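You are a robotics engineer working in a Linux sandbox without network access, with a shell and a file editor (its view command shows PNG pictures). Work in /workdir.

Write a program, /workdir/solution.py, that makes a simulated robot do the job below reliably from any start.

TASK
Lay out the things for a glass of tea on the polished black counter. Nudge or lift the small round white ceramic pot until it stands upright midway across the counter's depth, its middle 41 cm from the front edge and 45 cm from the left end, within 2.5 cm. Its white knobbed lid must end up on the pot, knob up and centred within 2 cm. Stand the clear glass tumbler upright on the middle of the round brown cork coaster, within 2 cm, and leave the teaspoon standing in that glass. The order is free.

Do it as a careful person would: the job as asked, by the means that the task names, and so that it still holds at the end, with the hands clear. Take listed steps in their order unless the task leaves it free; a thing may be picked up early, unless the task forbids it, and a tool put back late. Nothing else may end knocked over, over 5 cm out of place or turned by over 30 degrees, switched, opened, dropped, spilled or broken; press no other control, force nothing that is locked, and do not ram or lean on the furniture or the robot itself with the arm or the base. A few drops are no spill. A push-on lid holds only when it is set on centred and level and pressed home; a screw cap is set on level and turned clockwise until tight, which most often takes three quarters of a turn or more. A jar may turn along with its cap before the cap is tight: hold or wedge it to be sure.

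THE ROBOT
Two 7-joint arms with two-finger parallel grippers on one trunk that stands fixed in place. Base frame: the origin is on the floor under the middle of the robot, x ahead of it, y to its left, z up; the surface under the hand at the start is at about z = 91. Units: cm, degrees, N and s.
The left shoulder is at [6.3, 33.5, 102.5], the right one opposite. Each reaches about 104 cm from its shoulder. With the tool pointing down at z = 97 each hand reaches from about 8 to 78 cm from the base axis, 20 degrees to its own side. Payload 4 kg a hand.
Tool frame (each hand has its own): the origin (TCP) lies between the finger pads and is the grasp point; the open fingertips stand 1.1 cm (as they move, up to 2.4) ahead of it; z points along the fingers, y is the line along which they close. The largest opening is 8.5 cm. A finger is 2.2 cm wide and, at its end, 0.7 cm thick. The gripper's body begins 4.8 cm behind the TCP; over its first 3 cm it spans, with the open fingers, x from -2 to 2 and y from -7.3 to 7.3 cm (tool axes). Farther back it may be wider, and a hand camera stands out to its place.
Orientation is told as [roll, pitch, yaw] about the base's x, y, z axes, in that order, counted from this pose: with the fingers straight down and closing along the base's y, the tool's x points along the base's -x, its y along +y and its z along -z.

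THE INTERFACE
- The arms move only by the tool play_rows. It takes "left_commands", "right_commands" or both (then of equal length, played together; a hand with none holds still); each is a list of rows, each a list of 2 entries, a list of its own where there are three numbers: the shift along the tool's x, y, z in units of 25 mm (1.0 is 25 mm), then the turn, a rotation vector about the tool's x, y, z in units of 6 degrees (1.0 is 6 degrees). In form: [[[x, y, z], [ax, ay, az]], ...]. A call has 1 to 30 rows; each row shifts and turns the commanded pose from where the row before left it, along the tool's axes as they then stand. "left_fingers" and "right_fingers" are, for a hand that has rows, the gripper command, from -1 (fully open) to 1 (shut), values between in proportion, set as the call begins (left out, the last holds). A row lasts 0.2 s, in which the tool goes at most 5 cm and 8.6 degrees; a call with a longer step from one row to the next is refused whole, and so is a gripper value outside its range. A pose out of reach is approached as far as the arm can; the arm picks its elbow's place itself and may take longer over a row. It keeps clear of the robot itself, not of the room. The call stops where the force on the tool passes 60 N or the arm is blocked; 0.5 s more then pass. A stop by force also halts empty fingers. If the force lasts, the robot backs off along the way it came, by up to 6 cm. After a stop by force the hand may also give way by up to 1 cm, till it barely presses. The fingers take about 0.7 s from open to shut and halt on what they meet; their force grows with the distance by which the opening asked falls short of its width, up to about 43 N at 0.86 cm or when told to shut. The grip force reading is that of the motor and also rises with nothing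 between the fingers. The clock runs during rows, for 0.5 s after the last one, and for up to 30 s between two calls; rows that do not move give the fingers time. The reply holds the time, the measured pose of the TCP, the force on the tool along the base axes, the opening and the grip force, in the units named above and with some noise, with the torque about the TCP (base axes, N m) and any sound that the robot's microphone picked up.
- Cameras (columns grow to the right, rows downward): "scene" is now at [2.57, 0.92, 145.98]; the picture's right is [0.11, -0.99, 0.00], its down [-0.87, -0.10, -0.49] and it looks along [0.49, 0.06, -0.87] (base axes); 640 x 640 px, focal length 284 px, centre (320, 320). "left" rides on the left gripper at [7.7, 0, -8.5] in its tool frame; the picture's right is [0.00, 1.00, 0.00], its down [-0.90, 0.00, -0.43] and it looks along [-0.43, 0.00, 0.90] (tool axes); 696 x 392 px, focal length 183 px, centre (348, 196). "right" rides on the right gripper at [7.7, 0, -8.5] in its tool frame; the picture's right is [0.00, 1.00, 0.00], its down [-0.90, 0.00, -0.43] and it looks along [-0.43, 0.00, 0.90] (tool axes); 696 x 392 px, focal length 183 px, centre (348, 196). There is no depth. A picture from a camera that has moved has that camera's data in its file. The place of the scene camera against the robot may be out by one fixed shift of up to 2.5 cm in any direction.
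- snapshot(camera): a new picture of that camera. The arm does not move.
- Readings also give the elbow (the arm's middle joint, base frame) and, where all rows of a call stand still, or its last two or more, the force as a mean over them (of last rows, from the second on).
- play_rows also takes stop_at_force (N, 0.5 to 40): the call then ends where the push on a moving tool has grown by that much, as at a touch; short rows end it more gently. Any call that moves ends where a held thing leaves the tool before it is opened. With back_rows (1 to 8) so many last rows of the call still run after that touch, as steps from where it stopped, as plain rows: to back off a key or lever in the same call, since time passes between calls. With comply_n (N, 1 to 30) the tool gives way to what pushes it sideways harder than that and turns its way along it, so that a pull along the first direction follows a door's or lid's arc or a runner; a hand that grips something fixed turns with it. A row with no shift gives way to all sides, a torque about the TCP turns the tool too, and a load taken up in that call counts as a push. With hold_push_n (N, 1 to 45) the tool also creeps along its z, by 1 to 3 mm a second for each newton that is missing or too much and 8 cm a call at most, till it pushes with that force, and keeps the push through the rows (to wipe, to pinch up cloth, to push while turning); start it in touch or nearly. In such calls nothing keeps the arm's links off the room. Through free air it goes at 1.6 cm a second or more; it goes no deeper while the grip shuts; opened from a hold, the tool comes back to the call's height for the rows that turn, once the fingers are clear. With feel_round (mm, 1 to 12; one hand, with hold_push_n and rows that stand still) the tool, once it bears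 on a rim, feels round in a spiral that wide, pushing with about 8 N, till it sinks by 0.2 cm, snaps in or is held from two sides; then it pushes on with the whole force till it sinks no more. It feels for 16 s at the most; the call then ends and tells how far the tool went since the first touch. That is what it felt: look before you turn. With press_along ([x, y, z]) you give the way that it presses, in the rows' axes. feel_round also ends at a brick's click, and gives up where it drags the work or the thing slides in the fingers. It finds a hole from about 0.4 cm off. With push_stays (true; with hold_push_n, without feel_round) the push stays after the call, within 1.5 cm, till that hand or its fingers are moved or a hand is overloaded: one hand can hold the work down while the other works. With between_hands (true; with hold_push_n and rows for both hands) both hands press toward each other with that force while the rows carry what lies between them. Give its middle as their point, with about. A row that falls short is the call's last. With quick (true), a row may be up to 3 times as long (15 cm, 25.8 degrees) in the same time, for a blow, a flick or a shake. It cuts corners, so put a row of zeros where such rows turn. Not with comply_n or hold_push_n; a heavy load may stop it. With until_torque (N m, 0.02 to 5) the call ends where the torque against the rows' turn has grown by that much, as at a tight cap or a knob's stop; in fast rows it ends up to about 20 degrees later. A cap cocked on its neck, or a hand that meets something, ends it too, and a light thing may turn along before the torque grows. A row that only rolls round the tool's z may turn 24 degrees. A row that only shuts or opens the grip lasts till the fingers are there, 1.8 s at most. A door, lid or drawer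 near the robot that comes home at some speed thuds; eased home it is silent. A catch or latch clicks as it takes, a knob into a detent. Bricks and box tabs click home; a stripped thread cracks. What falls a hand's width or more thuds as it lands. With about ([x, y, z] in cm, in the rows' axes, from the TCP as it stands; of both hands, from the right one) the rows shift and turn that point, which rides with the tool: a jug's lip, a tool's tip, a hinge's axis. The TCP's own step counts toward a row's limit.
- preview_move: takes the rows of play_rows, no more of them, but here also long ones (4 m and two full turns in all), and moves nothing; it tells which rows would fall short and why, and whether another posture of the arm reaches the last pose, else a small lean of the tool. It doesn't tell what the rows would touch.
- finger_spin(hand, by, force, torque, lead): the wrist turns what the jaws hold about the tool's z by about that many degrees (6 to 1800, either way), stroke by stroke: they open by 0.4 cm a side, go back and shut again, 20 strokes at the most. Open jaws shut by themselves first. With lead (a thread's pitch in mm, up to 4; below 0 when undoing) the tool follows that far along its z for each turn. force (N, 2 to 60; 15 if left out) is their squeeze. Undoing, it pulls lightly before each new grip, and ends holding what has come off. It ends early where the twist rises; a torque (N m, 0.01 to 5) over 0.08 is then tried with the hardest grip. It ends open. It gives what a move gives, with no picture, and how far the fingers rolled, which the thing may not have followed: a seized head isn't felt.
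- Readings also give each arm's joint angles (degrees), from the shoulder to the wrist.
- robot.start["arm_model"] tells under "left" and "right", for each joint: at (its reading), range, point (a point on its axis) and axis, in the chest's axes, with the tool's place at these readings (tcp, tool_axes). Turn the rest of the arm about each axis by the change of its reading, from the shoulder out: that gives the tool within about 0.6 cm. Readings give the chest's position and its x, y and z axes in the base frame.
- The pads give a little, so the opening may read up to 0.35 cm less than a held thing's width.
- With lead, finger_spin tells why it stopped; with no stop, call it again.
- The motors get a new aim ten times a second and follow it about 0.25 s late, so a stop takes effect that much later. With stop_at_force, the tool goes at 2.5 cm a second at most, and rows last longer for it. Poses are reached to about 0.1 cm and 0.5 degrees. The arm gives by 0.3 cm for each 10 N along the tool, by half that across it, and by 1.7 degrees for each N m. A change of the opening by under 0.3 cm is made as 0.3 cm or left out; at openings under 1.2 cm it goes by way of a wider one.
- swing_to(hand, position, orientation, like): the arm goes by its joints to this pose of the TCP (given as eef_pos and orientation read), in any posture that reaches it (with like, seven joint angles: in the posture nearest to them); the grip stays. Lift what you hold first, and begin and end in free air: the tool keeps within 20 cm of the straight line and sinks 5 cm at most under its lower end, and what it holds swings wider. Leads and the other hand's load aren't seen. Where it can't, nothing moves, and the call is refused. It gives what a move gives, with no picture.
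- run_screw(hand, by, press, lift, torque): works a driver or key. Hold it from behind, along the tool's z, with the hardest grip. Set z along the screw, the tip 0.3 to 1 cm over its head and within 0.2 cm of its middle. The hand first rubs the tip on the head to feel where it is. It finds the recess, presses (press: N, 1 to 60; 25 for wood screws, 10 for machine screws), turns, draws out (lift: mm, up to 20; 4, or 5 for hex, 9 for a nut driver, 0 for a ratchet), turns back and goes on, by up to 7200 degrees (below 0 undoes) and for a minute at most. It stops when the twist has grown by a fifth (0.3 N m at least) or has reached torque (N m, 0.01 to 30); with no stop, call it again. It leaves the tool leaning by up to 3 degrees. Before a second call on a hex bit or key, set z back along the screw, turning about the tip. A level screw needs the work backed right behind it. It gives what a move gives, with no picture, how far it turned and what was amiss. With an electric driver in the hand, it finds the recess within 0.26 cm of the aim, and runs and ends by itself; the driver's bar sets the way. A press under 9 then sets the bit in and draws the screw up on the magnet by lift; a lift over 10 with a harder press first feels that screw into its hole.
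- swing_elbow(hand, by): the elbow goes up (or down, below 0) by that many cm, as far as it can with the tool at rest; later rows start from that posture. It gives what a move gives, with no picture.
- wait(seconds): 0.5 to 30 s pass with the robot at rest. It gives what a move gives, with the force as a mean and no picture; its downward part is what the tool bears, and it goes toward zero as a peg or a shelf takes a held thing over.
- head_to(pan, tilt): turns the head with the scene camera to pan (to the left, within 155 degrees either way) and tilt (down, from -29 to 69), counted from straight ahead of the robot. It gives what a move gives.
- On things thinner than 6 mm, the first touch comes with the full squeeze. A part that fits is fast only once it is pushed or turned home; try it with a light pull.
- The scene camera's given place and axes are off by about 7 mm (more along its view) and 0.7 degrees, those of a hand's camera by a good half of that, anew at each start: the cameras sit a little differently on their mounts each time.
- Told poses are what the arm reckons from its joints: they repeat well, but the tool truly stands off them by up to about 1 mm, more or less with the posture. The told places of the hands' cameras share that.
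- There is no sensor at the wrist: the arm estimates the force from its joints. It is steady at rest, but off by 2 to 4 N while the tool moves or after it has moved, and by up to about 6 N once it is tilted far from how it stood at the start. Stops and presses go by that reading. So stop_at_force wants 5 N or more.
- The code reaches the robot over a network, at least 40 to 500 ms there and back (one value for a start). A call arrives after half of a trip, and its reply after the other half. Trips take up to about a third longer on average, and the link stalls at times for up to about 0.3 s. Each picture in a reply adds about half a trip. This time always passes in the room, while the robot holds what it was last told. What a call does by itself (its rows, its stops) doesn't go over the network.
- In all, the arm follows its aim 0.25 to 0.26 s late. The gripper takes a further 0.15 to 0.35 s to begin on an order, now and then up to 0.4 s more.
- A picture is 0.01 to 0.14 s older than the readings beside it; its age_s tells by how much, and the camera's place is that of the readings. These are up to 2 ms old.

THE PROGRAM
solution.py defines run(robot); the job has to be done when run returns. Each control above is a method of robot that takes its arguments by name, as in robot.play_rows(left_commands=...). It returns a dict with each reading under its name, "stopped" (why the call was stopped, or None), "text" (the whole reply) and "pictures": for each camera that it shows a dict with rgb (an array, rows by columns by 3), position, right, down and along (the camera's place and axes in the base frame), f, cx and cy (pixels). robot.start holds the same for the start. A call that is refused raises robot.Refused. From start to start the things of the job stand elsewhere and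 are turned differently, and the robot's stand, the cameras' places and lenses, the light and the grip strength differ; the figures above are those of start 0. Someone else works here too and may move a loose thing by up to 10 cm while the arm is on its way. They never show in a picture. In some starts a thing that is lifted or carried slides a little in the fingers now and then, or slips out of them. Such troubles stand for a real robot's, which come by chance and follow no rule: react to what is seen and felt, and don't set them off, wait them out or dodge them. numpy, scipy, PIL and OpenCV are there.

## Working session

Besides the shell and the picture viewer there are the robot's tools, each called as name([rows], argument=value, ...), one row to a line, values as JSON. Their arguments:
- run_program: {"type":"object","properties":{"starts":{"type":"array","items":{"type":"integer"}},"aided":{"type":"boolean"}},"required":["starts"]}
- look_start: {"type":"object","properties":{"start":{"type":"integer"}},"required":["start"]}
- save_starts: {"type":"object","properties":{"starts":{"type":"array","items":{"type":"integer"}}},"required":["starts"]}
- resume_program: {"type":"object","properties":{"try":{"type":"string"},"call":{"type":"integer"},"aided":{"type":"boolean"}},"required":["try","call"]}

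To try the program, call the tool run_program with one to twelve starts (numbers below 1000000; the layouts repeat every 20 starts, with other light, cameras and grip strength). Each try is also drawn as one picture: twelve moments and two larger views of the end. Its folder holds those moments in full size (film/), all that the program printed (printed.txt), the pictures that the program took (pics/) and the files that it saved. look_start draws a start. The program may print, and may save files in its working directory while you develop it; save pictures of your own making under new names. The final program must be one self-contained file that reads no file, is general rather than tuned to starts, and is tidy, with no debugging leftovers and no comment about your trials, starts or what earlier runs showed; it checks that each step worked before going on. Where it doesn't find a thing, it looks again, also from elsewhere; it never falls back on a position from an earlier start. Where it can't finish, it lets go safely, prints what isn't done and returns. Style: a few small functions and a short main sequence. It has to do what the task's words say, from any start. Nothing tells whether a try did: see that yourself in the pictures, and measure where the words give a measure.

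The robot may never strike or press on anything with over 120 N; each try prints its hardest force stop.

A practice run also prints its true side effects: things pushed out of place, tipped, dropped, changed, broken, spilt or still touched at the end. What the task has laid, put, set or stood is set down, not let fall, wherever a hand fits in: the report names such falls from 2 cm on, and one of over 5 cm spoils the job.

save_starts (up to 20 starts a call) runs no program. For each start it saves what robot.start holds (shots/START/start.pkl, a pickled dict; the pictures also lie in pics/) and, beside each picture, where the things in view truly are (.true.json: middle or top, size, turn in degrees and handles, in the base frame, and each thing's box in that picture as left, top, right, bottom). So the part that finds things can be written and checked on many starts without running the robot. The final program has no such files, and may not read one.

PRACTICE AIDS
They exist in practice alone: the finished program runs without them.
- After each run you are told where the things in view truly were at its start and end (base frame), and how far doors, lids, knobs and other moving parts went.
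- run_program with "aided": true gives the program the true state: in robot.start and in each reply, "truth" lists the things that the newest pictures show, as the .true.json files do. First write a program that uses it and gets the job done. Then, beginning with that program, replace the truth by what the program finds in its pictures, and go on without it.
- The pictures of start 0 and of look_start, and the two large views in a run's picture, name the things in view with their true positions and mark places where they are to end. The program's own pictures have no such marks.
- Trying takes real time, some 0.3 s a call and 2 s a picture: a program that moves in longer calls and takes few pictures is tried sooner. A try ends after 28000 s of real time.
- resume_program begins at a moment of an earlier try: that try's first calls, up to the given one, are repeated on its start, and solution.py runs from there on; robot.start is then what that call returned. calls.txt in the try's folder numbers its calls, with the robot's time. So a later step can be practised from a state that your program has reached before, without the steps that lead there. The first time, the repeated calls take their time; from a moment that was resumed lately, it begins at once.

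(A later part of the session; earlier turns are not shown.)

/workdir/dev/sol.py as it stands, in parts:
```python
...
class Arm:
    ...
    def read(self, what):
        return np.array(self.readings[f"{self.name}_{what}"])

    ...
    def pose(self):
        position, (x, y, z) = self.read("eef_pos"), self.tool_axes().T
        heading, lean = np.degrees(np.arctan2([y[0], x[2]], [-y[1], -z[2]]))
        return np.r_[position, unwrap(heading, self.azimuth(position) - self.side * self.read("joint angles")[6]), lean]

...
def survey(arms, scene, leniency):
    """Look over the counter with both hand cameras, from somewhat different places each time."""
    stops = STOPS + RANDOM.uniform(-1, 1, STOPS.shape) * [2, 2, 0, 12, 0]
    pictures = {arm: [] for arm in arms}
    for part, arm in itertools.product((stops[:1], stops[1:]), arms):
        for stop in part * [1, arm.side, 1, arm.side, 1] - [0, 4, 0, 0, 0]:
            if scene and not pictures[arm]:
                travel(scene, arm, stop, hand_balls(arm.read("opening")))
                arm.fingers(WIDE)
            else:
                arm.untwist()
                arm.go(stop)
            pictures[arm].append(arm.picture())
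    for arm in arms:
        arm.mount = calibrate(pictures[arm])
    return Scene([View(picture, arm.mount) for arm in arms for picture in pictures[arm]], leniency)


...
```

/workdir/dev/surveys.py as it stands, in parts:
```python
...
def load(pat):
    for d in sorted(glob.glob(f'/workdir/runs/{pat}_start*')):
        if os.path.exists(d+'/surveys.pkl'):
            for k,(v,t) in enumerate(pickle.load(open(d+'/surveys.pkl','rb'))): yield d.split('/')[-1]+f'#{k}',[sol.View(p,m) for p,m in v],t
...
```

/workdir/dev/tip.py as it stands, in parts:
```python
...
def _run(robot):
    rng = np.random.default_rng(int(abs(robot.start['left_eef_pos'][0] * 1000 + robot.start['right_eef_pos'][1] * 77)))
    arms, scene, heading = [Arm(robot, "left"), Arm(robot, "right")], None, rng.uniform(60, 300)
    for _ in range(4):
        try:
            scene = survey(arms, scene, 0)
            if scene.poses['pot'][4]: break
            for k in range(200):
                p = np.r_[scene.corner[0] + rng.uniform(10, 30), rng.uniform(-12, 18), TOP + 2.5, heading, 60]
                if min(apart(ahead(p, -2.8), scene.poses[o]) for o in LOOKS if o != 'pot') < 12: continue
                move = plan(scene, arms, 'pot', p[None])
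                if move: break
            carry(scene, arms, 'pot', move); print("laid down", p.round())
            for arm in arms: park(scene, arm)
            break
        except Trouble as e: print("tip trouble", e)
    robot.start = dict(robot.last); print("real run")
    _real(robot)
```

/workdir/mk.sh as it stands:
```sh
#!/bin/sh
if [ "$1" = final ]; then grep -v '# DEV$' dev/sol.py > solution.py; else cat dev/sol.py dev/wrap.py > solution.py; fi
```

run_program(starts=[121,123,125,126,128,130], aided=true)

```text
start 121: the program ran to its end; ended at 681 s after 387 calls; force stops 0; side effects: none; picture: runs/031_start121/film.png
truly, at the start (base frame, cm): sugar bowl middle [38.5, 8.8, 94.2], turned 167.0 degrees; granite counter top [62.0, -40.0, 91.0], turned -90.0 degrees; sugar bowl lid middle [29.7, 22.7, 92.8], turned 97.0 degrees; tumbler middle [34.8, -4.6, 95.6], turned -165.0 degrees; coaster middle [55.3, -25.7, 91.3], turned 24.0 degrees; teaspoon middle [34.2, 41.5, 91.8], turned 101.0 degrees; glass top [34.8, -4.6, 92.2], turned -165.0 degrees; mortar middle [49.9, 36.0, 95.5], turned -90.0 degrees; grinder dial middle [70.2, -16.9, 98.2], turned to 0.0 degrees (shut 0.0, open 144.0); grinder jar middle [76.9, -11.1, 110.9], turned 115.0 degrees; mixer grinder middle [77.9, -13.3, 98.8], turned -65.0 degrees
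truly, at the end (base frame, cm): sugar bowl middle [64.5, 9.4, 94.2], turned 93.0 degrees; granite counter top [62.0, -40.0, 91.0], turned -90.0 degrees; sugar bowl lid middle [64.4, 9.4, 98.6], turned 131.0 degrees; tumbler middle [55.3, -25.7, 96.2], turned 153.0 degrees; coaster middle [55.3, -25.7, 91.3], turned 24.0 degrees; teaspoon middle [55.4, -24.1, 98.7], turned -89.0 degrees; glass top [55.3, -25.7, 92.8], turned 153.0 degrees; mortar middle [49.9, 36.0, 95.5], turned -90.0 degrees; pestle middle [51.9, 47.5, 92.9], turned -2.0 degrees; top drawer middle [47.2, 24.0, 77.9], slid to 0.0 (shut 0.0, open 47.5); grinder dial middle [70.2, -16.9, 98.2], turned to 0.0 degrees (shut 0.0, open 144.0); kettle switch middle [74.3, -34.8, 94.8], turned to 0.0 degrees (shut 0.0, open 14.0)
truly, parts that move: grinder dial turns from 0 (shut) to 144 (open) degrees: 0 at the start, 0 to 0 on the way, 0 at the end; top drawer slides from 0 (shut) to 475 (open) mm: 0 at the start, 0 to 0 on the way, 0 at the end; kettle switch turns from 0 (shut) to 14 (open) degrees: 0 at the start, 0 to 0 on the way, 0 at the end; kettle lid turns from 0 (shut) to 82 (open) degrees: -0 at the start, -0 to -0 on the way, -0 at the end; second drawer slides from 0 (shut) to 475 (open) mm: 0 at the start, 0 to 0 on the way, 0 at the end; timer dial turns from 0 (shut) to 355 (open) degrees: 0 at the start, 0 to 0 on the way, 0 at the end
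tip trouble stopped in row 4 (right hand): the held thing left the tool; the commanded pose is now the measured one
laid down [ 51.  14.  94. 153.  60.]
real run
Looking again: stopped in row 4 (left hand): the held thing left the tool; the commanded pose is now the measured one
Looking again: the lid was not gripped
Looking again: stopped in row 27 (left hand): the held thing left the tool; the commanded pose is now the measured one
Looking again: stopped in row 7 (left hand): the held thing left the tool; the commanded pose is now the measured one
Looking again: stopped in row 4 (right hand): the held thing left the tool; the commanded pose is now the measured one
All is laid out.

start 123: the program ran to its end; ended at 626 s after 317 calls; force stops 0; side effects: none; picture: runs/031_start123/film.png
truly, at the start (base frame, cm): sugar bowl middle [51.9, 3.4, 94.2], turned -142.0 degrees; granite counter top [67.0, -40.0, 91.0], turned -90.0 degrees; sugar bowl lid middle [39.8, 28.9, 92.8], turned 144.0 degrees; tumbler middle [34.2, 6.5, 95.6], turned -13.0 degrees; coaster middle [61.1, -18.6, 91.3], turned 76.0 degrees; teaspoon middle [50.3, 27.0, 91.8], turned 88.0 degrees; glass top [34.2, 6.5, 92.2], turned -13.0 degrees; grinder dial middle [75.2, -16.9, 98.2], turned to 0.0 degrees (shut 0.0, open 144.0); grinder jar middle [81.9, -11.1, 110.9], turned 115.0 degrees; mixer grinder middle [82.9, -13.3, 98.8], turned -65.0 degrees
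truly, at the end (base frame, cm): sugar bowl middle [69.2, 9.7, 94.2], turned 129.0 degrees; granite counter top [67.0, -40.0, 91.0], turned -90.0 degrees; sugar bowl lid middle [69.3, 9.7, 98.6], turned 121.0 degrees; tumbler middle [61.0, -18.6, 96.2], turned -36.0 degrees; coaster middle [61.1, -18.6, 91.3], turned 76.0 degrees; teaspoon middle [62.7, -18.9, 98.7], turned 162.0 degrees; glass top [61.0, -18.6, 92.8], turned -36.0 degrees; mortar middle [64.0, 40.1, 95.5], turned -90.0 degrees; top drawer middle [52.2, 24.0, 77.9], slid to 0.0 (shut 0.0, open 47.5)
truly, parts that move: grinder dial turns from 0 (shut) to 144 (open) degrees: 0 at the start, 0 to 0 on the way, 0 at the end; top drawer slides from 0 (shut) to 475 (open) mm: 0 at the start, 0 to 0 on the way, 0 at the end; kettle switch turns from 0 (shut) to 14 (open) degrees: 0 at the start, 0 to 0 on the way, 0 at the end; kettle lid turns from 0 (shut) to 82 (open) degrees: -0 at the start, -0 to -0 on the way, -0 at the end; second drawer slides from 0 (shut) to 475 (open) mm: 0 at the start, 0 to 0 on the way, 0 at the end; timer dial turns from 0 (shut) to 355 (open) degrees: 0 at the start, 0 to 0 on the way, 0 at the end; third drawer slides from 0 (shut) to 475 (open) mm: 0 at the start, 0 to 0 on the way, 0 at the end
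tip trouble the pot is not seen where it should be
tip trouble stopped in row 7 (right hand): the held thing left the tool; the commanded pose is now the measured one
tip trouble stopped in row 4 (left hand): the held thing left the tool; the commanded pose is now the measured one
tip trouble the pot is not seen where it should be
real run
Looking again: stopped in row 6 (left hand): the held thing left the tool; the commanded pose is now the measured one
All is laid out.

start 125: the program ran to its end; ended at 151 s after 89 calls; force stops 0; side effects: sugar bowl tipped; picture: runs/031_start125/film.png
truly, at the start (base frame, cm): sugar bowl middle [44.4, -14.5, 94.2], turned 145.0 degrees; granite counter top [67.0, -40.0, 91.0], turned -90.0 degrees; sugar bowl lid middle [55.3, 10.1, 92.8], turned -55.0 degrees; tumbler middle [53.3, -28.0, 95.6], turned 7.0 degrees; coaster middle [61.9, -9.7, 91.3], turned 6.0 degrees; teaspoon middle [35.7, 19.0, 91.8], turned 134.0 degrees; glass top [53.3, -28.0, 92.2], turned 7.0 degrees; grinder dial middle [75.2, -16.9, 98.2], turned to 0.0 degrees (shut 0.0, open 144.0); top drawer middle [52.2, 24.0, 77.9], slid to 0.0 (shut 0.0, open 47.5); mortar middle [69.2, 36.0, 95.5], turned -90.0 degrees; grinder jar middle [81.9, -11.1, 110.9], turned 115.0 degrees; grinder jar lid middle [82.9, -13.2, 117.2], turned 115.0 degrees; kettle switch middle [79.3, -34.8, 94.8], turned to 0.0 degrees (shut 0.0, open 14.0); mixer grinder middle [82.9, -13.2, 98.8], turned -65.0 degrees
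truly, at the end (base frame, cm): sugar bowl middle [45.6, 0.6, 95.1], turned -70.0 degrees; granite counter top [67.0, -40.0, 91.0], turned -90.0 degrees; sugar bowl lid middle [55.3, 10.1, 92.8], turned -55.0 degrees; tumbler middle [53.3, -28.0, 95.6], turned 7.0 degrees; coaster middle [61.9, -9.7, 91.3], turned 6.0 degrees; teaspoon middle [35.7, 19.0, 91.8], turned 134.0 degrees; glass top [53.3, -28.0, 92.2], turned 7.0 degrees; top drawer middle [52.2, 24.0, 77.9], slid to 0.0 (shut 0.0, open 47.5); mortar middle [69.2, 36.0, 95.5], turned -90.0 degrees; grinder dial middle [75.2, -16.9, 98.2], turned to 0.0 degrees (shut 0.0, open 144.0); pestle middle [71.2, 47.5, 92.9], turned -2.0 degrees
truly, parts that move: grinder dial turns from 0 (shut) to 144 (open) degrees: 0 at the start, 0 to 0 on the way, 0 at the end; top drawer slides from 0 (shut) to 475 (open) mm: 0 at the start, 0 to 0 on the way, 0 at the end; kettle switch turns from 0 (shut) to 14 (open) degrees: 0 at the start, 0 to 0 on the way, 0 at the end; kettle lid turns from 0 (shut) to 82 (open) degrees: -0 at the start, -0 to -0 on the way, -0 at the end; second drawer slides from 0 (shut) to 475 (open) mm: 0 at the start, 0 to 0 on the way, 0 at the end
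tip trouble the pot is not seen where it should be
tip trouble the pot is not seen where it should be
tip trouble the left hand did not get where it was sent
tip trouble the left hand did not get where it was sent
real run
Looking again: the left hand did not get where it was sent
Looking again: the left hand did not get where it was sent
Looking again: the left hand did not get where it was sent
Looking again: the left hand did not get where it was sent
Looking again: the left hand did not get where it was sent
Looking again: the left hand did not get where it was sent
Looking again: the left hand did not get where it was sent
Looking again: the left hand did not get where it was sent
Looking again: the left hand did not get where it was sent
Looking again: the left hand did not get where it was sent
Looking again: the left hand did not get where it was sent
Looking again: the left hand did not get where it was sent
Looking again: the left hand did not get where it was sent
Looking again: the left hand did not get where it was sent
Looking again: the left hand did not get where it was sent
Looking again: the left hand did not get where it was sent
Looking again: the left hand did not get where it was sent
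Looking again: the left hand did not get where it was sent
Looking again: the left hand did not get where it was sent
Looking again: the left hand did not get where it was sent
Looking again: the left hand did not get where it was sent
Not seen in its place: glass, pot, lid, spoon

start 126: the program ran to its end; ended at 369 s after 185 calls; force stops 0; side effects: none; picture: runs/031_start126/film.png
truly, at the start (base frame, cm): sugar bowl middle [40.4, -5.4, 94.2], turned -57.0 degrees; granite counter top [67.0, -40.0, 91.0], turned -90.0 degrees; sugar bowl lid middle [47.3, 22.7, 92.8], turned 37.0 degrees; tumbler middle [55.9, -11.0, 95.6], turned -127.0 degrees; coaster middle [56.7, -26.6, 91.3], turned -144.0 degrees; teaspoon middle [39.9, 7.9, 91.8], turned 24.0 degrees; glass top [55.9, -11.0, 92.2], turned -127.0 degrees; grinder dial middle [75.2, -16.9, 98.2], turned to 0.0 degrees (shut 0.0, open 144.0); mortar middle [64.0, 24.6, 95.5], turned -90.0 degrees; grinder jar middle [81.9, -11.1, 110.9], turned 115.0 degrees; grinder jar lid middle [82.9, -13.2, 117.2], turned 115.0 degrees; kettle switch middle [79.3, -34.8, 94.8], turned to 0.0 degrees (shut 0.0, open 14.0)
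truly, at the end (base frame, cm): sugar bowl middle [69.2, 9.8, 94.2], turned -35.0 degrees; granite counter top [67.0, -40.0, 91.0], turned -90.0 degrees; sugar bowl lid middle [69.1, 9.8, 98.6], turned 82.0 degrees; tumbler middle [56.7, -26.6, 96.2], turned -157.0 degrees; coaster middle [56.7, -26.6, 91.3], turned -144.0 degrees; teaspoon middle [58.2, -27.4, 98.7], turned 148.0 degrees; glass top [56.7, -26.6, 92.8], turned -157.0 degrees; mortar middle [64.0, 24.6, 95.5], turned -90.0 degrees; pestle middle [66.0, 36.1, 92.9], turned -2.0 degrees; top drawer middle [52.2, 24.0, 77.9], slid to 0.0 (shut 0.0, open 47.5); grinder dial middle [75.2, -16.9, 98.2], turned to 0.0 degrees (shut 0.0, open 144.0)
truly, parts that move: grinder dial turns from 0 (shut) to 144 (open) degrees: 0 at the start, 0 to 0 on the way, 0 at the end; kettle switch turns from 0 (shut) to 14 (open) degrees: 0 at the start, 0 to 0 on the way, 0 at the end; top drawer slides from 0 (shut) to 475 (open) mm: 0 at the start, 0 to 0 on the way, 0 at the end; kettle lid turns from 0 (shut) to 82 (open) degrees: -0 at the start, -0 to -0 on the way, -0 at the end; second drawer slides from 0 (shut) to 475 (open) mm: 0 at the start, 0 to 0 on the way, 0 at the end; timer dial turns from 0 (shut) to 355 (open) degrees: 0 at the start, 0 to 0 on the way, 0 at the end
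tip trouble the pot is not seen where it should be
laid down [ 55.   8.  94. 233.  60.]
real run
All is laid out.

start 128: the program ran to its end; ended at 370 s after 198 calls; force stops 0; side effects: none; picture: runs/031_start128/film.png
truly, at the start (base frame, cm): sugar bowl middle [33.1, 5.5, 94.2], turned -74.0 degrees; granite counter top [62.0, -35.0, 91.0], turned -90.0 degrees; sugar bowl lid middle [47.7, 19.4, 92.8], turned 169.0 degrees; tumbler middle [27.1, -28.7, 95.6], turned 125.0 degrees; coaster middle [47.2, -18.0, 91.3], turned 147.0 degrees; teaspoon middle [31.6, 33.3, 91.8], turned -70.0 degrees; glass top [27.1, -28.7, 92.2], turned 125.0 degrees; mortar middle [50.6, 41.0, 95.5], turned -90.0 degrees; top drawer middle [47.2, 29.0, 77.9], slid to 0.0 (shut 0.0, open 47.5); pestle middle [52.6, 52.5, 92.9], turned -2.0 degrees; grinder dial middle [70.2, -11.9, 98.2], turned to 0.0 degrees (shut 0.0, open 144.0); grinder jar lid middle [77.9, -8.3, 117.2], turned 115.0 degrees; grinder jar middle [76.9, -6.1, 110.9], turned 115.0 degrees
truly, at the end (base frame, cm): sugar bowl middle [64.4, 14.7, 94.2], turned -99.0 degrees; granite counter top [62.0, -35.0, 91.0], turned -90.0 degrees; sugar bowl lid middle [64.4, 14.8, 98.6], turned 104.0 degrees; tumbler middle [47.1, -18.0, 96.2], turned 140.0 degrees; coaster middle [47.2, -18.0, 91.3], turned 147.0 degrees; teaspoon middle [47.4, -19.6, 98.7], turned 91.0 degrees; glass top [47.1, -18.0, 92.8], turned 140.0 degrees; mortar middle [50.6, 41.0, 95.5], turned -90.0 degrees; pestle middle [52.6, 52.5, 92.9], turned -2.0 degrees; top drawer middle [47.2, 29.0, 77.9], slid to 0.0 (shut 0.0, open 47.5); kettle switch middle [74.3, -29.8, 94.8], turned to 0.0 degrees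 (shut 0.0, open 14.0); grinder dial middle [70.2, -11.9, 98.2], turned to 0.0 degrees (shut 0.0, open 144.0); kettle lid middle [83.5, -26.5, 110.5], turned to -0.0 degrees (shut 0.0, open 82.0)
truly, parts that move: top drawer slides from 0 (shut) to 475 (open) mm: 0 at the start, 0 to 0 on the way, 0 at the end; grinder dial turns from 0 (shut) to 144 (open) degrees: 0 at the start, 0 to 0 on the way, 0 at the end; kettle switch turns from 0 (shut) to 14 (open) degrees: 0 at the start, 0 to 0 on the way, 0 at the end; kettle lid turns from 0 (shut) to 82 (open) degrees: -0 at the start, -0 to -0 on the way, -0 at the end; second drawer slides from 0 (shut) to 475 (open) mm: 0 at the start, 0 to 0 on the way, 0 at the end; timer dial turns from 0 (shut) to 355 (open) degrees: 0 at the start, 0 to 0 on the way, 0 at the end
laid down [ 52.  -1.  94. 196.  60.]
real run
Looking again: stopped in row 4 (right hand): the held thing left the tool; the commanded pose is now the measured one
All is laid out.

start 130: the program ran to its end; ended at 323 s after 158 calls; force stops 0; side effects: none; picture: runs/031_start130/film.png
truly, at the start (base frame, cm): sugar bowl middle [41.5, 9.5, 94.2], turned -169.0 degrees; granite counter top [72.0, -35.0, 91.0], turned -90.0 degrees; sugar bowl lid middle [48.8, 34.5, 92.8], turned 119.0 degrees; tumbler middle [44.7, -33.8, 95.6], turned 94.0 degrees; coaster middle [51.2, -3.3, 91.3], turned 74.0 degrees; teaspoon middle [55.8, 20.1, 91.8], turned 162.0 degrees; glass top [44.7, -33.8, 92.2], turned 94.0 degrees
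truly, at the end (base frame, cm): sugar bowl middle [74.5, 14.6, 94.2], turned 3.0 degrees; granite counter top [72.0, -35.0, 91.0], turned -90.0 degrees; sugar bowl lid middle [74.5, 14.5, 98.6], turned 134.0 degrees; tumbler middle [51.2, -3.4, 96.2], turned 125.0 degrees; coaster middle [51.2, -3.3, 91.3], turned 74.0 degrees; teaspoon middle [51.6, -5.0, 98.7], turned 105.0 degrees; glass top [51.2, -3.4, 92.8], turned 125.0 degrees; mortar middle [69.0, 35.9, 95.5], turned -90.0 degrees; top drawer middle [57.2, 29.0, 77.9], slid to 0.0 (shut 0.0, open 47.5); pestle middle [71.0, 47.4, 92.9], turned -2.0 degrees
truly, parts that move: top drawer slides from 0 (shut) to 475 (open) mm: 0 at the start, 0 to 0 on the way, 0 at the end; grinder dial turns from 0 (shut) to 144 (open) degrees: 0 at the start, 0 to 0 on the way, 0 at the end; kettle switch turns from 0 (shut) to 14 (open) degrees: 0 at the start, 0 to 0 on the way, 0 at the end; kettle lid turns from 0 (shut) to 82 (open) degrees: -0 at the start, -0 to -0 on the way, -0 at the end; second drawer slides from 0 (shut) to 475 (open) mm: 0 at the start, 0 to 0 on the way, 0 at the end; timer dial turns from 0 (shut) to 355 (open) degrees: 0 at the start, 0 to 0 on the way, 0 at the end
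laid down [ 45.  10.  94. 119.  60.]
real run
All is laid out.
```

```bash
cd /workdir && grep -v "^ *find" runs/031_start125/out.txt | sed -n '/tip trouble the pot/,$p' | awk '/tip trouble the pot/{n++} n>=1' | grep -v "r [a-z_>]*survey>\(go\|picture\)\|pic .*survey" | cut -c1-230 | sed 's/_run>//; s/>play>order//' | tail -n 95 | head -n 62
```

```text
tip trouble the pot is not seen where it should be
  way [[44.0, -15.0, 104.0, -45.0, -0.0], [43.0, -9.0, 113.0, -56.0, 2.0], [41.0, 25.0, 118.0, -80.0, 0.0], [41.0, 25.0, 118.0, -80.0, 0.0]] [ 3.4 31.7  2.8 19.6 10.4 17.6  7.5 22.8 29.4  2.9  3. ]
  [58] l survey>travel>go n=14 p=[41.33, 25.18, 117.94] q3=13.4 q67=[98.5, 69.6] ely=31.5 F=[-0.7, 0.3, -0.1] o=8.53 
  [60] l survey>fingers n=5 p=[41.34, 25.17, 117.93] q3=13.4 q67=[98.5, 69.6] ely=31.5 F=[-0.6, 0.5, -0.4] o=8.53 
  way [[32.0, -62.0, 118.0, -30.0, -0.0], [33.0, -57.0, 118.0, -11.0, 3.0], [41.0, -33.0, 118.0, 80.0, 0.0], [41.0, -33.0, 118.0, 80.0, 0.0]] [12.7 29.8  3.4 20.2  8.8 17.3 77.  77.2 47.7 16.9  3. ]
  [65] r survey>travel>go n=18 p=[41.11, -33.29, 118.08] q3=18.8 q67=[98.4, 82.6] ely=-32.5 F=[-1.1, -0.6, 0.4] o=8.53 
  [67] r survey>fingers n=5 p=[41.12, -33.29, 118.07] q3=18.8 q67=[98.4, 82.6] ely=-32.5 F=[-1.1, -0.6, 0.6] o=8.53 
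  [69] l survey>go n=5 p=[47.84, 11.01, 117.03] q3=6.7 q67=[102.4, 88.4] ely=24.9 F=[-0.3, 0.4, 0.1] o=8.53 
  [74] l survey>go n=16 p=[54.11, 18.14, 115.88] q3=18.5 q67=[58.4, -18.2] ely=30.92 F=[0.8, -0.7, -1.1] o=8.53 
  [75] l survey>go n=5 p=[41.38, 4.56, 118.02] q3=14.4 q67=[87.6, -47.9] ely=25.9 F=[-0.1, -0.5, -0.4] o=8.53 
  [78] l survey>go n=5 p=[39.3, 24.35, 117.94] q3=23.7 q67=[98.5, -14.0] ely=31.51 F=[-0.6, -0.3, -0.4] o=8.53 
  plan pot None 23.9 right (20, 180, -45) [ 50.   -8.2  91.  180.    0. ] [ 4.10e+01 -2.00e-01  9.35e+01  2.68e+02  6.00e+01]
  way [[39.0, 24.0, 118.0, 2.0, -0.0], [38.0, 31.0, 118.0, 1.0, -0.0], [38.0, 33.0, 118.0, 0.0, 0.0], [38.0, 33.0, 118.0, 0.0, 0.0]] [15.2 29.3  3.6 20.8 16.6 17.9 10.  13.2 70.1  7.8  3. ]
  [104] l carry>park>travel>go n=5 p=[37.9, 33.0, 118.0] q3=28.4 q67=[97.9, 0.4] ely=33.32 F=[-0.4, 0.8, 0.0] o=8.53 
  [105] r carry>pick>fingers n=5 p=[39.21, -32.43, 117.82] q3=23.9 q67=[98.1, -1.2] ely=-32.7 F=[-1.2, -1.9, 1.1] o=8.53 
  way [[39.0, -32.0, 118.0, -2.0, -0.0], [46.0, -14.0, 112.0, -1.0, 31.0], [50.0, -8.0, 103.0, -0.0, 45.0], [50.0, -8.0, 103.0, -0.0, 45.0]] [16.1 12.8  3.7  5.6  6.6  6.8 65.3 54.4 24.9  3.   3. ]
  [109] r carry>pick>travel>go n=11 p=[49.74, -8.27, 102.49] q3=23.2 q67=[32.2, -91.9] ely=-25.1 F=[-1.1, -2.9, 0.5] o=8.53 
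  pic 24 r carry>pick>view>picture {}
  confirm pot [50.04 -8.26 91.    0.    0.  ] [-0.   -0.07  0.    0.    0.  ] 2.9
  [110] r carry>pick>go n=1 p=[49.62, -8.28, 102.06] q3=23.4 q67=[31.3, -93.4] ely=-25.0 F=[-2.3, -2.7, 1.1] o=8.53 
  pic 25 r carry>pick>view>picture {}
  confirm pot [50.06 -8.26 91.    0.    0.  ] [ 0.01 -0.    0.    0.    0.  ] 2.93
  [111] r carry>pick>go n=1 p=[49.74, -8.28, 101.11] q3=23.8 q67=[29.5, -94.5] ely=-24.39 F=[-3.5, -1.3, 0.4] o=8.53 
  [114] r carry>pick>feel n=12 p=[49.72, -8.26, 97.52] q3=27.3 q67=[24.7, -108.7] ely=-21.11 F=[-1.6, -2.8, -0.8] o=8.53 
  [115] r carry>pick>go n=1 p=[49.74, -8.27, 97.55] q3=26.7 q67=[24.8, -106.6] ely=-21.21 F=[-1.9, -0.7, -0.7] o=8.53 
  [117] r carry>pick>fingers n=5 p=[49.73, -8.3, 97.57] q3=26.7 q67=[24.8, -106.6] ely=-21.29 F=[-2.1, -2.6, 0.4] o=7.93 
  [118] r carry>place>go n=4 p=[49.74, -8.24, 100.52] q3=23.8 q67=[29.2, -96.5] ely=-23.89 F=[-1.4, -1.4, -5.1] o=7.93 
  way [[50.0, -8.0, 101.0, -0.0, 45.0], [43.0, 0.0, 102.0, 64.0, 10.0], [41.0, 5.0, 101.0, 88.0, -15.0], [41.0, 5.0, 100.0, 88.0, -15.0]] [ 8.  11.9  4.4  3.   6.   6.8 55.  34.6  5.1  2.2  3. ]
  [123] r carry>place>travel>go n=17 p=[41.09, 5.34, 99.92] q3=-26.9 q67=[96.8, 24.3] ely=-14.79 F=[-0.5, -1.0, -0.2] o=7.67 
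  [124] r carry>place>go n=1 p=[41.2, 5.33, 100.18] q3=-27.1 q67=[97.5, 25.2] ely=-14.8 F=[-1.0, -1.5, -1.5] o=7.67 
  [125] r carry>place>go n=2 p=[41.11, 5.31, 99.07] q3=-26.9 q67=[95.2, 24.0] ely=-14.89 F=[-0.8, -2.0, 0.0] o=7.67 
  [127] r carry>place>feel n=10 p=[41.11, 5.36, 97.61] q3=-26.8 q67=[93.0, 23.4] ely=-14.71 F=[0.1, -2.0, 0.2] o=7.67 stopped in row 8 (right hand): the force on the tool changed by as much as was asked; the commanded p
  short 0.53
  [129] r carry>let_go>fingers n=5 p=[41.11, 5.36, 97.6] q3=-26.7 q67=[93.0, 23.4] ely=-14.71 F=[0.1, -2.0, 1.9] o=8.53 
  [131] r carry>let_go>back_off>go n=5 p=[41.19, 7.19, 104.3] q3=-26.1 q67=[106.2, 26.7] ely=-12.99 F=[-0.4, -3.0, 0.2] o=8.53 
  pic 26 r carry>view>picture {' bowl': ([44.9, 1.3, 95.1], 59)}
  confirm pot [ 39.66  -1.22  93.5  274.02  60.  ] [-1.3  -1.07  0.    6.    0.  ] 0.48
tip trouble the pot is not seen where it should be
  way [[38.0, 33.0, 118.0, 0.0, 0.0], [42.0, 28.0, 118.0, -47.0, 0.0], [44.0, 24.0, 118.0, -78.0, 0.0], [44.0, 24.0, 118.0, -78.0, 0.0]] [12.4 29.2  3.4 20.7 10.7 18.   8.4 13.2 67.5  7.8  3. ]
  [134] l survey>travel>go n=14 p=[42.09, 26.98, 117.99] q3=22.3 q67=[98.8, 46.8] ely=30.89 F=[1.2, 0.5, 0.8] o=8.53 
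tip trouble the left hand did not get where it was sent
  way [[42.0, 27.0, 118.0, -53.0, -0.0], [41.0, 26.0, 118.0, -67.0, 1.0], [40.0, 25.0, 118.0, -90.0, 0.0], [40.0, 25.0, 118.0, -90.0, 0.0]] [13.9 31.1  3.5 20.8  9.2 17.9  6.7 21.1 68.8 17.4  3. ]
  [135] l survey>travel>go n=8 p=[41.98, 26.93, 118.1] q3=22.3 q67=[98.8, 47.5] ely=30.99 F=[0.2, -0.2, -0.4] o=8.53 
tip trouble the left hand did not get where it was sent
real run
  [136] l run>survey>go n=7 p=[41.99, 26.94, 118.1] q3=22.2 q67=[98.8, 48.0] ely=30.99 F=[-0.8, -0.7, -0.6] o=8.53 
Looking again: the left hand did not get where it was sent
  [137] l run>survey>go n=5 p=[41.99, 26.94, 118.1] q3=22.2 q67=[98.8, 48.0] ely=30.99 F=[-0.8, -0.7, -0.6] o=8.53 
Looking again: the left hand did not get where it was sent
  [138] l run>survey>go n=4 p=[41.99, 26.94, 118.1] q3=22.2 q67=[98.8, 48.0] ely=30.99 F=[-0.9, -0.6, -0.5] o=8.53 
Looking again: the left hand did not get where it was sent
  [138] l run>survey>go n=5 p=[41.99, 26.93, 118.1] q3=22.2 q67=[98.8, 48.0] ely=30.99 F=[-0.8, -0.7, -0.5] o=8.53 
Looking again: the left hand did not get where it was sent
  [139] l run>survey>go n=7 p=[41.99, 26.93, 118.1] q3=22.2 q67=[98.8, 48.0] ely=30.99 F=[-0.8, -0.7, -0.6] o=8.53 
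Looking again: the left hand did not get where it was sent
  [140] l run>survey>go n=5 p=[41.99, 26.94, 118.1] q3=22.2 q67=[98.8, 48.0] ely=30.99 F=[-0.9, -0.7, -0.6] o=8.53 
Looking again: the left hand did not get where it was sent
  [141] l run>survey>go n=6 p=[41.99, 26.93, 118.1] q3=22.2 q67=[98.8, 48.0] ely=30.99 F=[-0.8, -0.7, -0.6] o=8.53 
Looking again: the left hand did not get where it was sent
  [141] l run>survey>go n=6 p=[41.99, 26.94, 118.1] q3=22.2 q67=[98.8, 48.0] ely=30.99 F=[-0.8, -0.7, -0.6] o=8.53 
Looking again: the left hand did not get where it was sent
  [142] l run>survey>go n=7 p=[41.99, 26.93, 118.1] q3=22.2 q67=[98.8, 48.0] ely=30.99 F=[-0.8, -0.6, -0.6] o=8.53 
```

View /workdir/runs/031_start125/film.png

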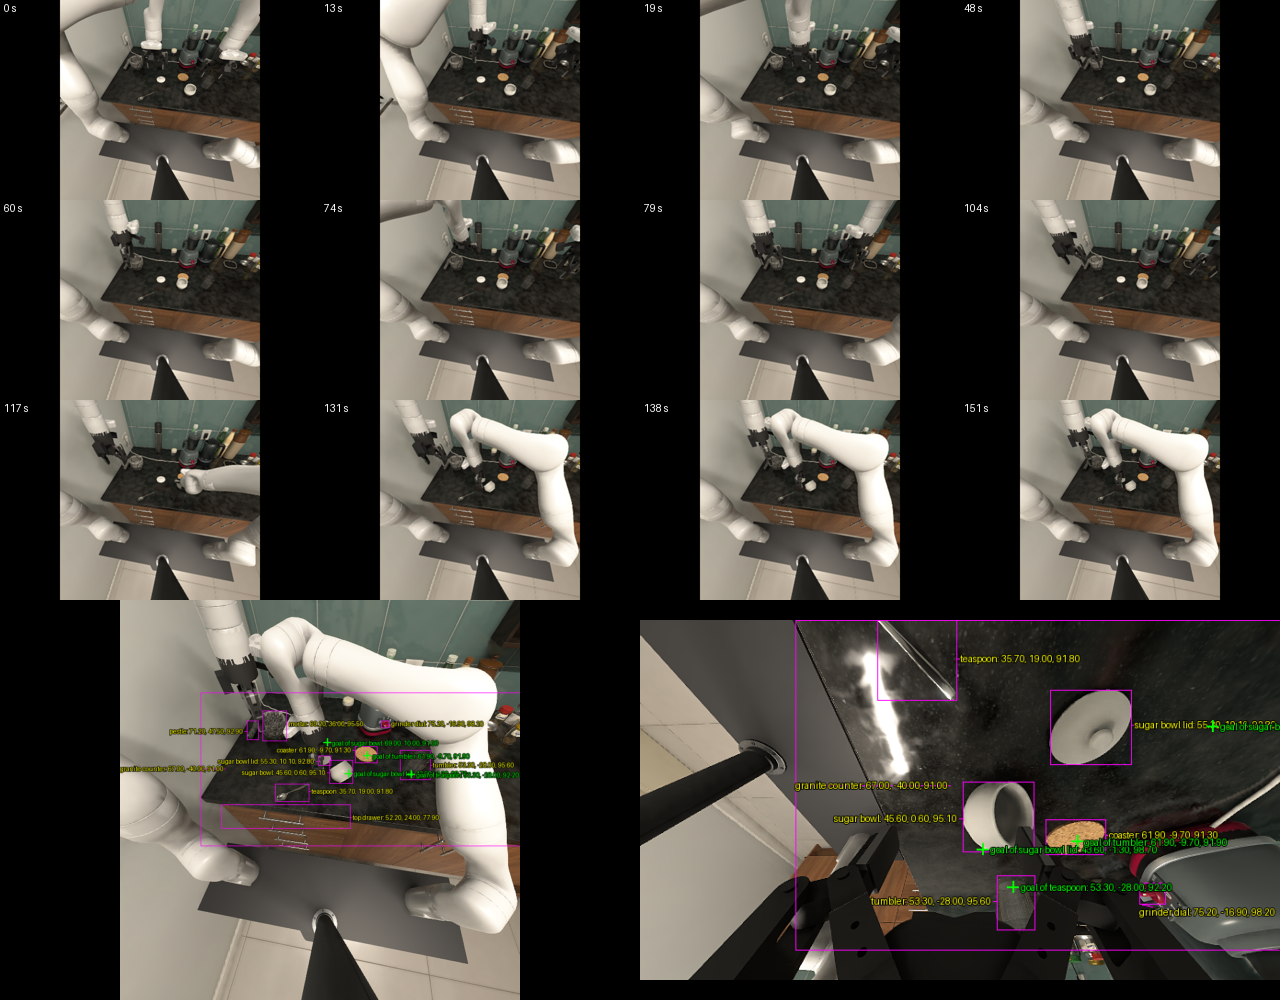

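```bash
cd /workdir && python3 - <<'E'
s=open('dev/sol.py').read()
def rep(a,b):
    global s
    assert s.count(a)==1,(a,s.count(a)); s=s.replace(a,b)
rep('''    pictures = {arm: [] for arm in arms}
''','''    arms = sorted(arms, key=lambda arm: arm.side * arm.pose()[1])   # a hand that reaches across draws back first
    pictures = {arm: [] for arm in arms}
''')
open('dev/sol.py','w').write(s)
import pickle,glob
seen=set()
for f in sorted(glob.glob('shots/*/start.pkl')):
    d=pickle.load(open(f,'rb')); print(f.split('/')[1],d['left_eef_pos'],d['right_eef_pos'],end=' | ')
E
grep -n "13[01]\.[0-9] s" runs/031_start125/calls.txt; ./mk.sh
```

```text
0 [45.71, 5.59, 118.1] [34.99, -29.9, 122.54] | 1 [32.45, 19.0, 123.25] [35.76, -11.56, 115.67] | 10 [41.09, 20.68, 113.11] [36.12, -10.61, 115.81] | 11 [33.81, 16.5, 118.58] [34.25, -15.56, 121.56] | 12 [34.97, 13.95, 120.39] [42.99, -16.26, 113.07] | 13 [37.02, 6.76, 117.1] [35.06, -29.75, 118.8] | 14 [41.57, 19.67, 113.11] [35.65, -12.04, 118.21] | 15 [44.32, 12.23, 113.11] [40.08, -22.48, 115.88] | 16 [35.29, 13.04, 116.39] [40.41, -21.92, 113.16] | 17 [42.88, 16.52, 113.15] [33.12, -17.85, 118.69] | 18 [42.11, 18.49, 113.1] [39.45, -23.7, 113.14] | 19 [35.16, 13.41, 115.43] [33.84, -16.46, 121.75] | 2 [43.48, 15.11, 113.04] [38.63, -24.87, 115.4] | 3 [40.85, 21.12, 115.3] [35.73, -11.72, 120.82] | 4 [34.92, 13.96, 118.87] [41.86, -18.83, 113.07] | 5 [36.25, 10.01, 116.61] [32.63, -18.73, 120.48] | 6 [35.82, 11.45, 119.51] [33.93, -16.27, 121.89] | 7 [34.44, 15.12, 119.28] [36.24, -10.12, 117.44] | 8 [33.59, 16.98, 121.37] [34.34, -15.3, 116.35] | 9 [44.19, 12.67, 113.09] [32.58, -18.74, 120.92] | 65:65 130.6 s play_rows
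66:66 130.7 s snapshot
```

resume_program(try="031_start125", call=66, aided=true)

```text
start 125: the program ran to its end; ended at 602 s after 271 calls; force stops 0; side effects: none; picture: runs/032_start125/film.png
truly, at the start (base frame, cm): sugar bowl middle [44.4, -14.5, 94.2], turned 145.0 degrees; granite counter top [67.0, -40.0, 91.0], turned -90.0 degrees; sugar bowl lid middle [55.3, 10.1, 92.8], turned -55.0 degrees; tumbler middle [53.3, -28.0, 95.6], turned 7.0 degrees; coaster middle [61.9, -9.7, 91.3], turned 6.0 degrees; teaspoon middle [35.7, 19.0, 91.8], turned 134.0 degrees; glass top [53.3, -28.0, 92.2], turned 7.0 degrees; grinder dial middle [75.2, -16.9, 98.2], turned to 0.0 degrees (shut 0.0, open 144.0); top drawer middle [52.2, 24.0, 77.9], slid to 0.0 (shut 0.0, open 47.5); mortar middle [69.2, 36.0, 95.5], turned -90.0 degrees; grinder jar middle [81.9, -11.1, 110.9], turned 115.0 degrees; grinder jar lid middle [82.9, -13.2, 117.2], turned 115.0 degrees; kettle switch middle [79.3, -34.8, 94.8], turned to 0.0 degrees (shut 0.0, open 14.0); mixer grinder middle [82.9, -13.2, 98.8], turned -65.0 degrees
truly, at the end (base frame, cm): sugar bowl middle [69.4, 9.5, 94.2], turned -118.0 degrees; granite counter top [67.0, -40.0, 91.0], turned -90.0 degrees; sugar bowl lid middle [69.4, 9.4, 98.6], turned -85.0 degrees; tumbler middle [61.8, -9.8, 96.2], turned 46.0 degrees; coaster middle [61.9, -9.7, 91.3], turned 6.0 degrees; teaspoon middle [63.3, -9.4, 98.7], turned -164.0 degrees; glass top [61.8, -9.8, 92.8], turned 46.0 degrees; mortar middle [69.2, 36.0, 95.5], turned -90.0 degrees; top drawer middle [52.2, 24.0, 77.9], slid to 0.0 (shut 0.0, open 47.5); grinder dial middle [75.2, -16.9, 98.2], turned to 0.0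 degrees (shut 0.0, open 144.0)
truly, parts that move: grinder dial turns from 0 (shut) to 144 (open) degrees: 0 at the start, 0 to 0 on the way, 0 at the end; top drawer slides from 0 (shut) to 475 (open) mm: 0 at the start, 0 to 0 on the way, 0 at the end; kettle switch turns from 0 (shut) to 14 (open) degrees: 0 at the start, 0 to 0 on the way, 0 at the end; kettle lid turns from 0 (shut) to 82 (open) degrees: -0 at the start, -0 to -0 on the way, -0 at the end; second drawer slides from 0 (shut) to 475 (open) mm: 0 at the start, 0 to 0 on the way, 0 at the end; timer dial turns from 0 (shut) to 355 (open) degrees: 0 at the start, 0 to 0 on the way, 0 at the end
Looking again: stopped in row 7 (right hand): the held thing left the tool; the commanded pose is now the measured one
Looking again: stopped in row 4 (right hand): the held thing left the tool; the commanded pose is now the measured one
Looking again: stopped in row 4 (left hand): the held thing left the tool; the commanded pose is now the measured one
Looking again: stopped in row 6 (left hand): the held thing left the tool; the commanded pose is now the measured one
All is laid out.
```

```bash
cd /workdir && for s in 121 123 126 128 130; do echo "== $s"; sed -n '/^real run/,$p' runs/031_start$s/out.txt | grep "find pot\|plan pot\|confirm pot\|short\|' bowl'\|Looking\|plan lid" | cut -c1-135 | head -n 11; done; echo; grep "Looking\|plan lid\|lid'\|confirm lid" runs/031_start121/out.txt | cut -c1-150 | head -n 16
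```

```text
== 121
  find pot [ 51.23  14.38  93.5  150.    60.  ] 0.84 1.3 -0.86
  short 0.15
  plan pot spot 28.4 left (20, 180, -60) [ 51.2  14.4  93.5 150.   60. ] [ 64.2   9.6  91.  210.    0. ]
  confirm pot [ 51.33  15.43  93.5  140.    60.  ] [  0.1    1.06   0.   -10.     0.  ] 1.68
  confirm pot [ 51.63  15.65  93.5  136.    60.  ] [ 0.3   0.22  0.   -4.    0.  ] 1.63
Looking again: stopped in row 4 (left hand): the held thing left the tool; the commanded pose is now the measured one
  pic 44 l run>survey>picture {' bowl': ([51.7, 14.6, 94.2], 0)}
  find pot [51.62 14.55 91.    0.    0.  ] 2.93 0.86 5.13
  plan pot spot 0.8 left (0, 0, 10) [ 51.6  14.5  91.  345.    0. ] [ 64.2   9.6  91.  330.    0. ]
  confirm pot [51.59 14.56 91.    0.    0.  ] [-0.03  0.01  0.    0.    0.  ] 2.66
  confirm pot [51.57 14.55 91.    0.    0.  ] [-0.01 -0.01  0.    0.    0.  ] 2.59
== 123
  find pot [56.57 10.   91.    0.    0.  ] 2.85 0.79 5.3
  short 0.56
  plan pot spot 1.0 left (0, 0, 10) [ 56.6  10.   91.  330.    0. ] [ 69.2   9.7  91.  345.    0. ]
  confirm pot [56.53 10.   91.    0.    0.  ] [-0.05  0.    0.    0.    0.  ] 2.55
  confirm pot [56.5 10.  91.   0.   0. ] [-0.03 -0.01  0.    0.    0.  ] 2.49
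  short 0.12
  pic 69 l run>bring>carry>view>picture {' bowl': ([69.3, 9.6, 94.2], 0)}
  confirm pot [ 69.15   9.64  91.   345.     0.  ] [-0.03 -0.04  0.    0.    0.  ] 2.83
  plan lid pot 14.2 left (0, 0, 10) [39.8 28.9 91.   0.   0. ] [ 69.2   9.6  96.8 345.    0. ]
  confirm pot [ 69.11   9.65  91.   345.     0.  ] [-0.04  0.    0.    0.    0.  ] 2.79
  short 0.56
== 126
  find pot [ 54.79   7.57  93.5  240.    60.  ] 0.85 1.06 -1.7
  short 0.01
  plan pot spot 24.1 left (20, 0, -60) [ 54.8   7.6  93.5 240.   60. ] [ 69.2   9.7  91.  225.    0. ]
  confirm pot [ 54.76   7.73  93.5  240.    60.  ] [-0.03  0.15  0.    0.    0.  ] 1.26
  confirm pot [ 54.77   7.7   93.5  240.    60.  ] [ 0.01 -0.03  0.    0.    0.  ] 1.24
  short 0.41
  pic 43 l run>bring>carry>view>picture {' bowl': ([69.2, 9.8, 94.2], 0)}
  confirm pot [ 69.55  10.27  91.   225.     0.  ] [0.31 0.61 0.   0.   0.  ] 1.42
  plan lid pot 14.1 left (0, 0, 20) [ 47.3  22.7  91.  345.    0. ] [69.5 10.3 96.8 30.   0. ]
  confirm pot [ 69.04   9.81  91.   225.     0.  ] [-0.51 -0.46  0.    0.    0.  ] 2.47
  short -0.01
== 128
  find pot [ 51.98  -0.65  93.5  200.    60.  ] 0.8 1.19 -1.54
  short 0.07
  plan pot spot 22.2 right (20, 180, -60) [ 52.   -0.7  93.5 200.   60. ] [ 64.3  14.7  91.  240.    0. ]
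  confirm pot [ 51.34   0.55  93.5  188.    60.  ] [ -0.64   1.2    0.   -12.     0.  ] 1.42
  confirm pot [ 51.32   0.72  93.5  184.    60.  ] [-0.02  0.17  0.   -4.    0.  ] 1.74
Looking again: stopped in row 4 (right hand): the held thing left the tool; the commanded pose is now the measured one
  pic 32 l run>survey>picture {' bowl': ([54.0, 17.5, 94.8], 12)}
  find pot [54.44 17.41 91.    0.    0.  ] 1.44 0.75 3.21
  plan pot spot 0.6 left (0, 0, 0) [ 54.4  17.4  91.  330.    0. ] [64.3 14.6 91.   0.   0. ]
  confirm pot [54.55 17.29 91.    0.    0.  ] [ 0.11 -0.12  0.    0.    0.  ] 1.61
  confirm pot [53.39 17.81 91.    0.    0.  ] [-1.16  0.53  0.    0.    0.  ] 1.59
== 130
  find pot [ 44.84  10.53  93.5  110.    60.  ] 0.74 1.27 -0.56
  short 0.05
  plan pot spot 22.7 left (20, 180, -60) [ 44.8  10.5  93.5 110.   60. ] [ 74.2  14.5  91.  195.    0. ]
  confirm pot [ 44.41  10.33  93.5  114.    60.  ] [-0.42 -0.2   0.    4.    0.  ] 1.58
  confirm pot [ 43.91  10.08  93.5  121.    60.  ] [-0.5  -0.25  0.    7.    0.  ] 1.61
  short 0.3
  pic 32 l run>bring>carry>view>picture {' bowl': ([74.5, 14.6, 94.2], 0)}
  confirm pot [ 74.39  14.57  91.   195.     0.  ] [0.16 0.08 0.   0.   0.  ] 2.55
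  plan lid pot 14.0 left (0, 0, 20) [ 48.8  34.4  91.  345.    0. ] [74.4 14.6 96.8  0.   0. ]
  confirm pot [ 74.39  14.51  91.   195.     0.  ] [-0.   -0.06  0.    0.    0.  ] 2.26
  short -0.0

  pic 3 l survey>picture {' bowl': ([38.5, 8.8, 94.2], 0), 'l lid': ([29.7, 22.7, 92.8], 0), 'mbler': ([34.8, -4.6, 95.6], 0), 'aster': ([55.3, -25.7,
Looking again: stopped in row 4 (left hand): the held thing left the tool; the commanded pose is now the measured one
  plan lid pot 15.2 left (0, 0, 10) [ 29.7  22.7  91.  345.    0. ] [64.4  9.3 96.8 15.   0. ]
  confirm lid [29.66 22.71 91.    0.    0.  ] [-0.03  0.04  0.    0.    0.  ] 1.66
  confirm lid [29.65 22.71 91.    0.    0.  ] [-0.01  0.    0.    0.    0.  ] 1.68
Looking again: the lid was not gripped
  plan lid pot 13.6 left (0, 0, 10) [ 29.7  22.6  91.  330.    0. ] [64.4  9.3 96.8  0.   0. ]
  confirm lid [29.64 22.66 91.    0.    0.  ] [-0.02  0.02  0.    0.    0.  ] 1.68
  confirm lid [29.66 22.62 91.    0.    0.  ] [ 0.02 -0.03  0.    0.    0.  ] 1.6
  pic 71 l run>bring>carry>place>view>picture {'l lid': ([56.4, 9.3, 101.3], 0)}
  pic 72 l run>bring>carry>view>picture {'l lid': ([64.4, 9.4, 98.6], 0)}
  confirm lid [64.32  9.34 96.8   0.    0.  ] [0.   0.01 0.   0.   0.  ] 1.79
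Looking again: stopped in row 27 (left hand): the held thing left the tool; the commanded pose is now the measured one
Looking again: stopped in row 7 (left hand): the held thing left the tool; the commanded pose is now the measured one
Looking again: stopped in row 4 (right hand): the held thing left the tool; the commanded pose is now the measured one
```

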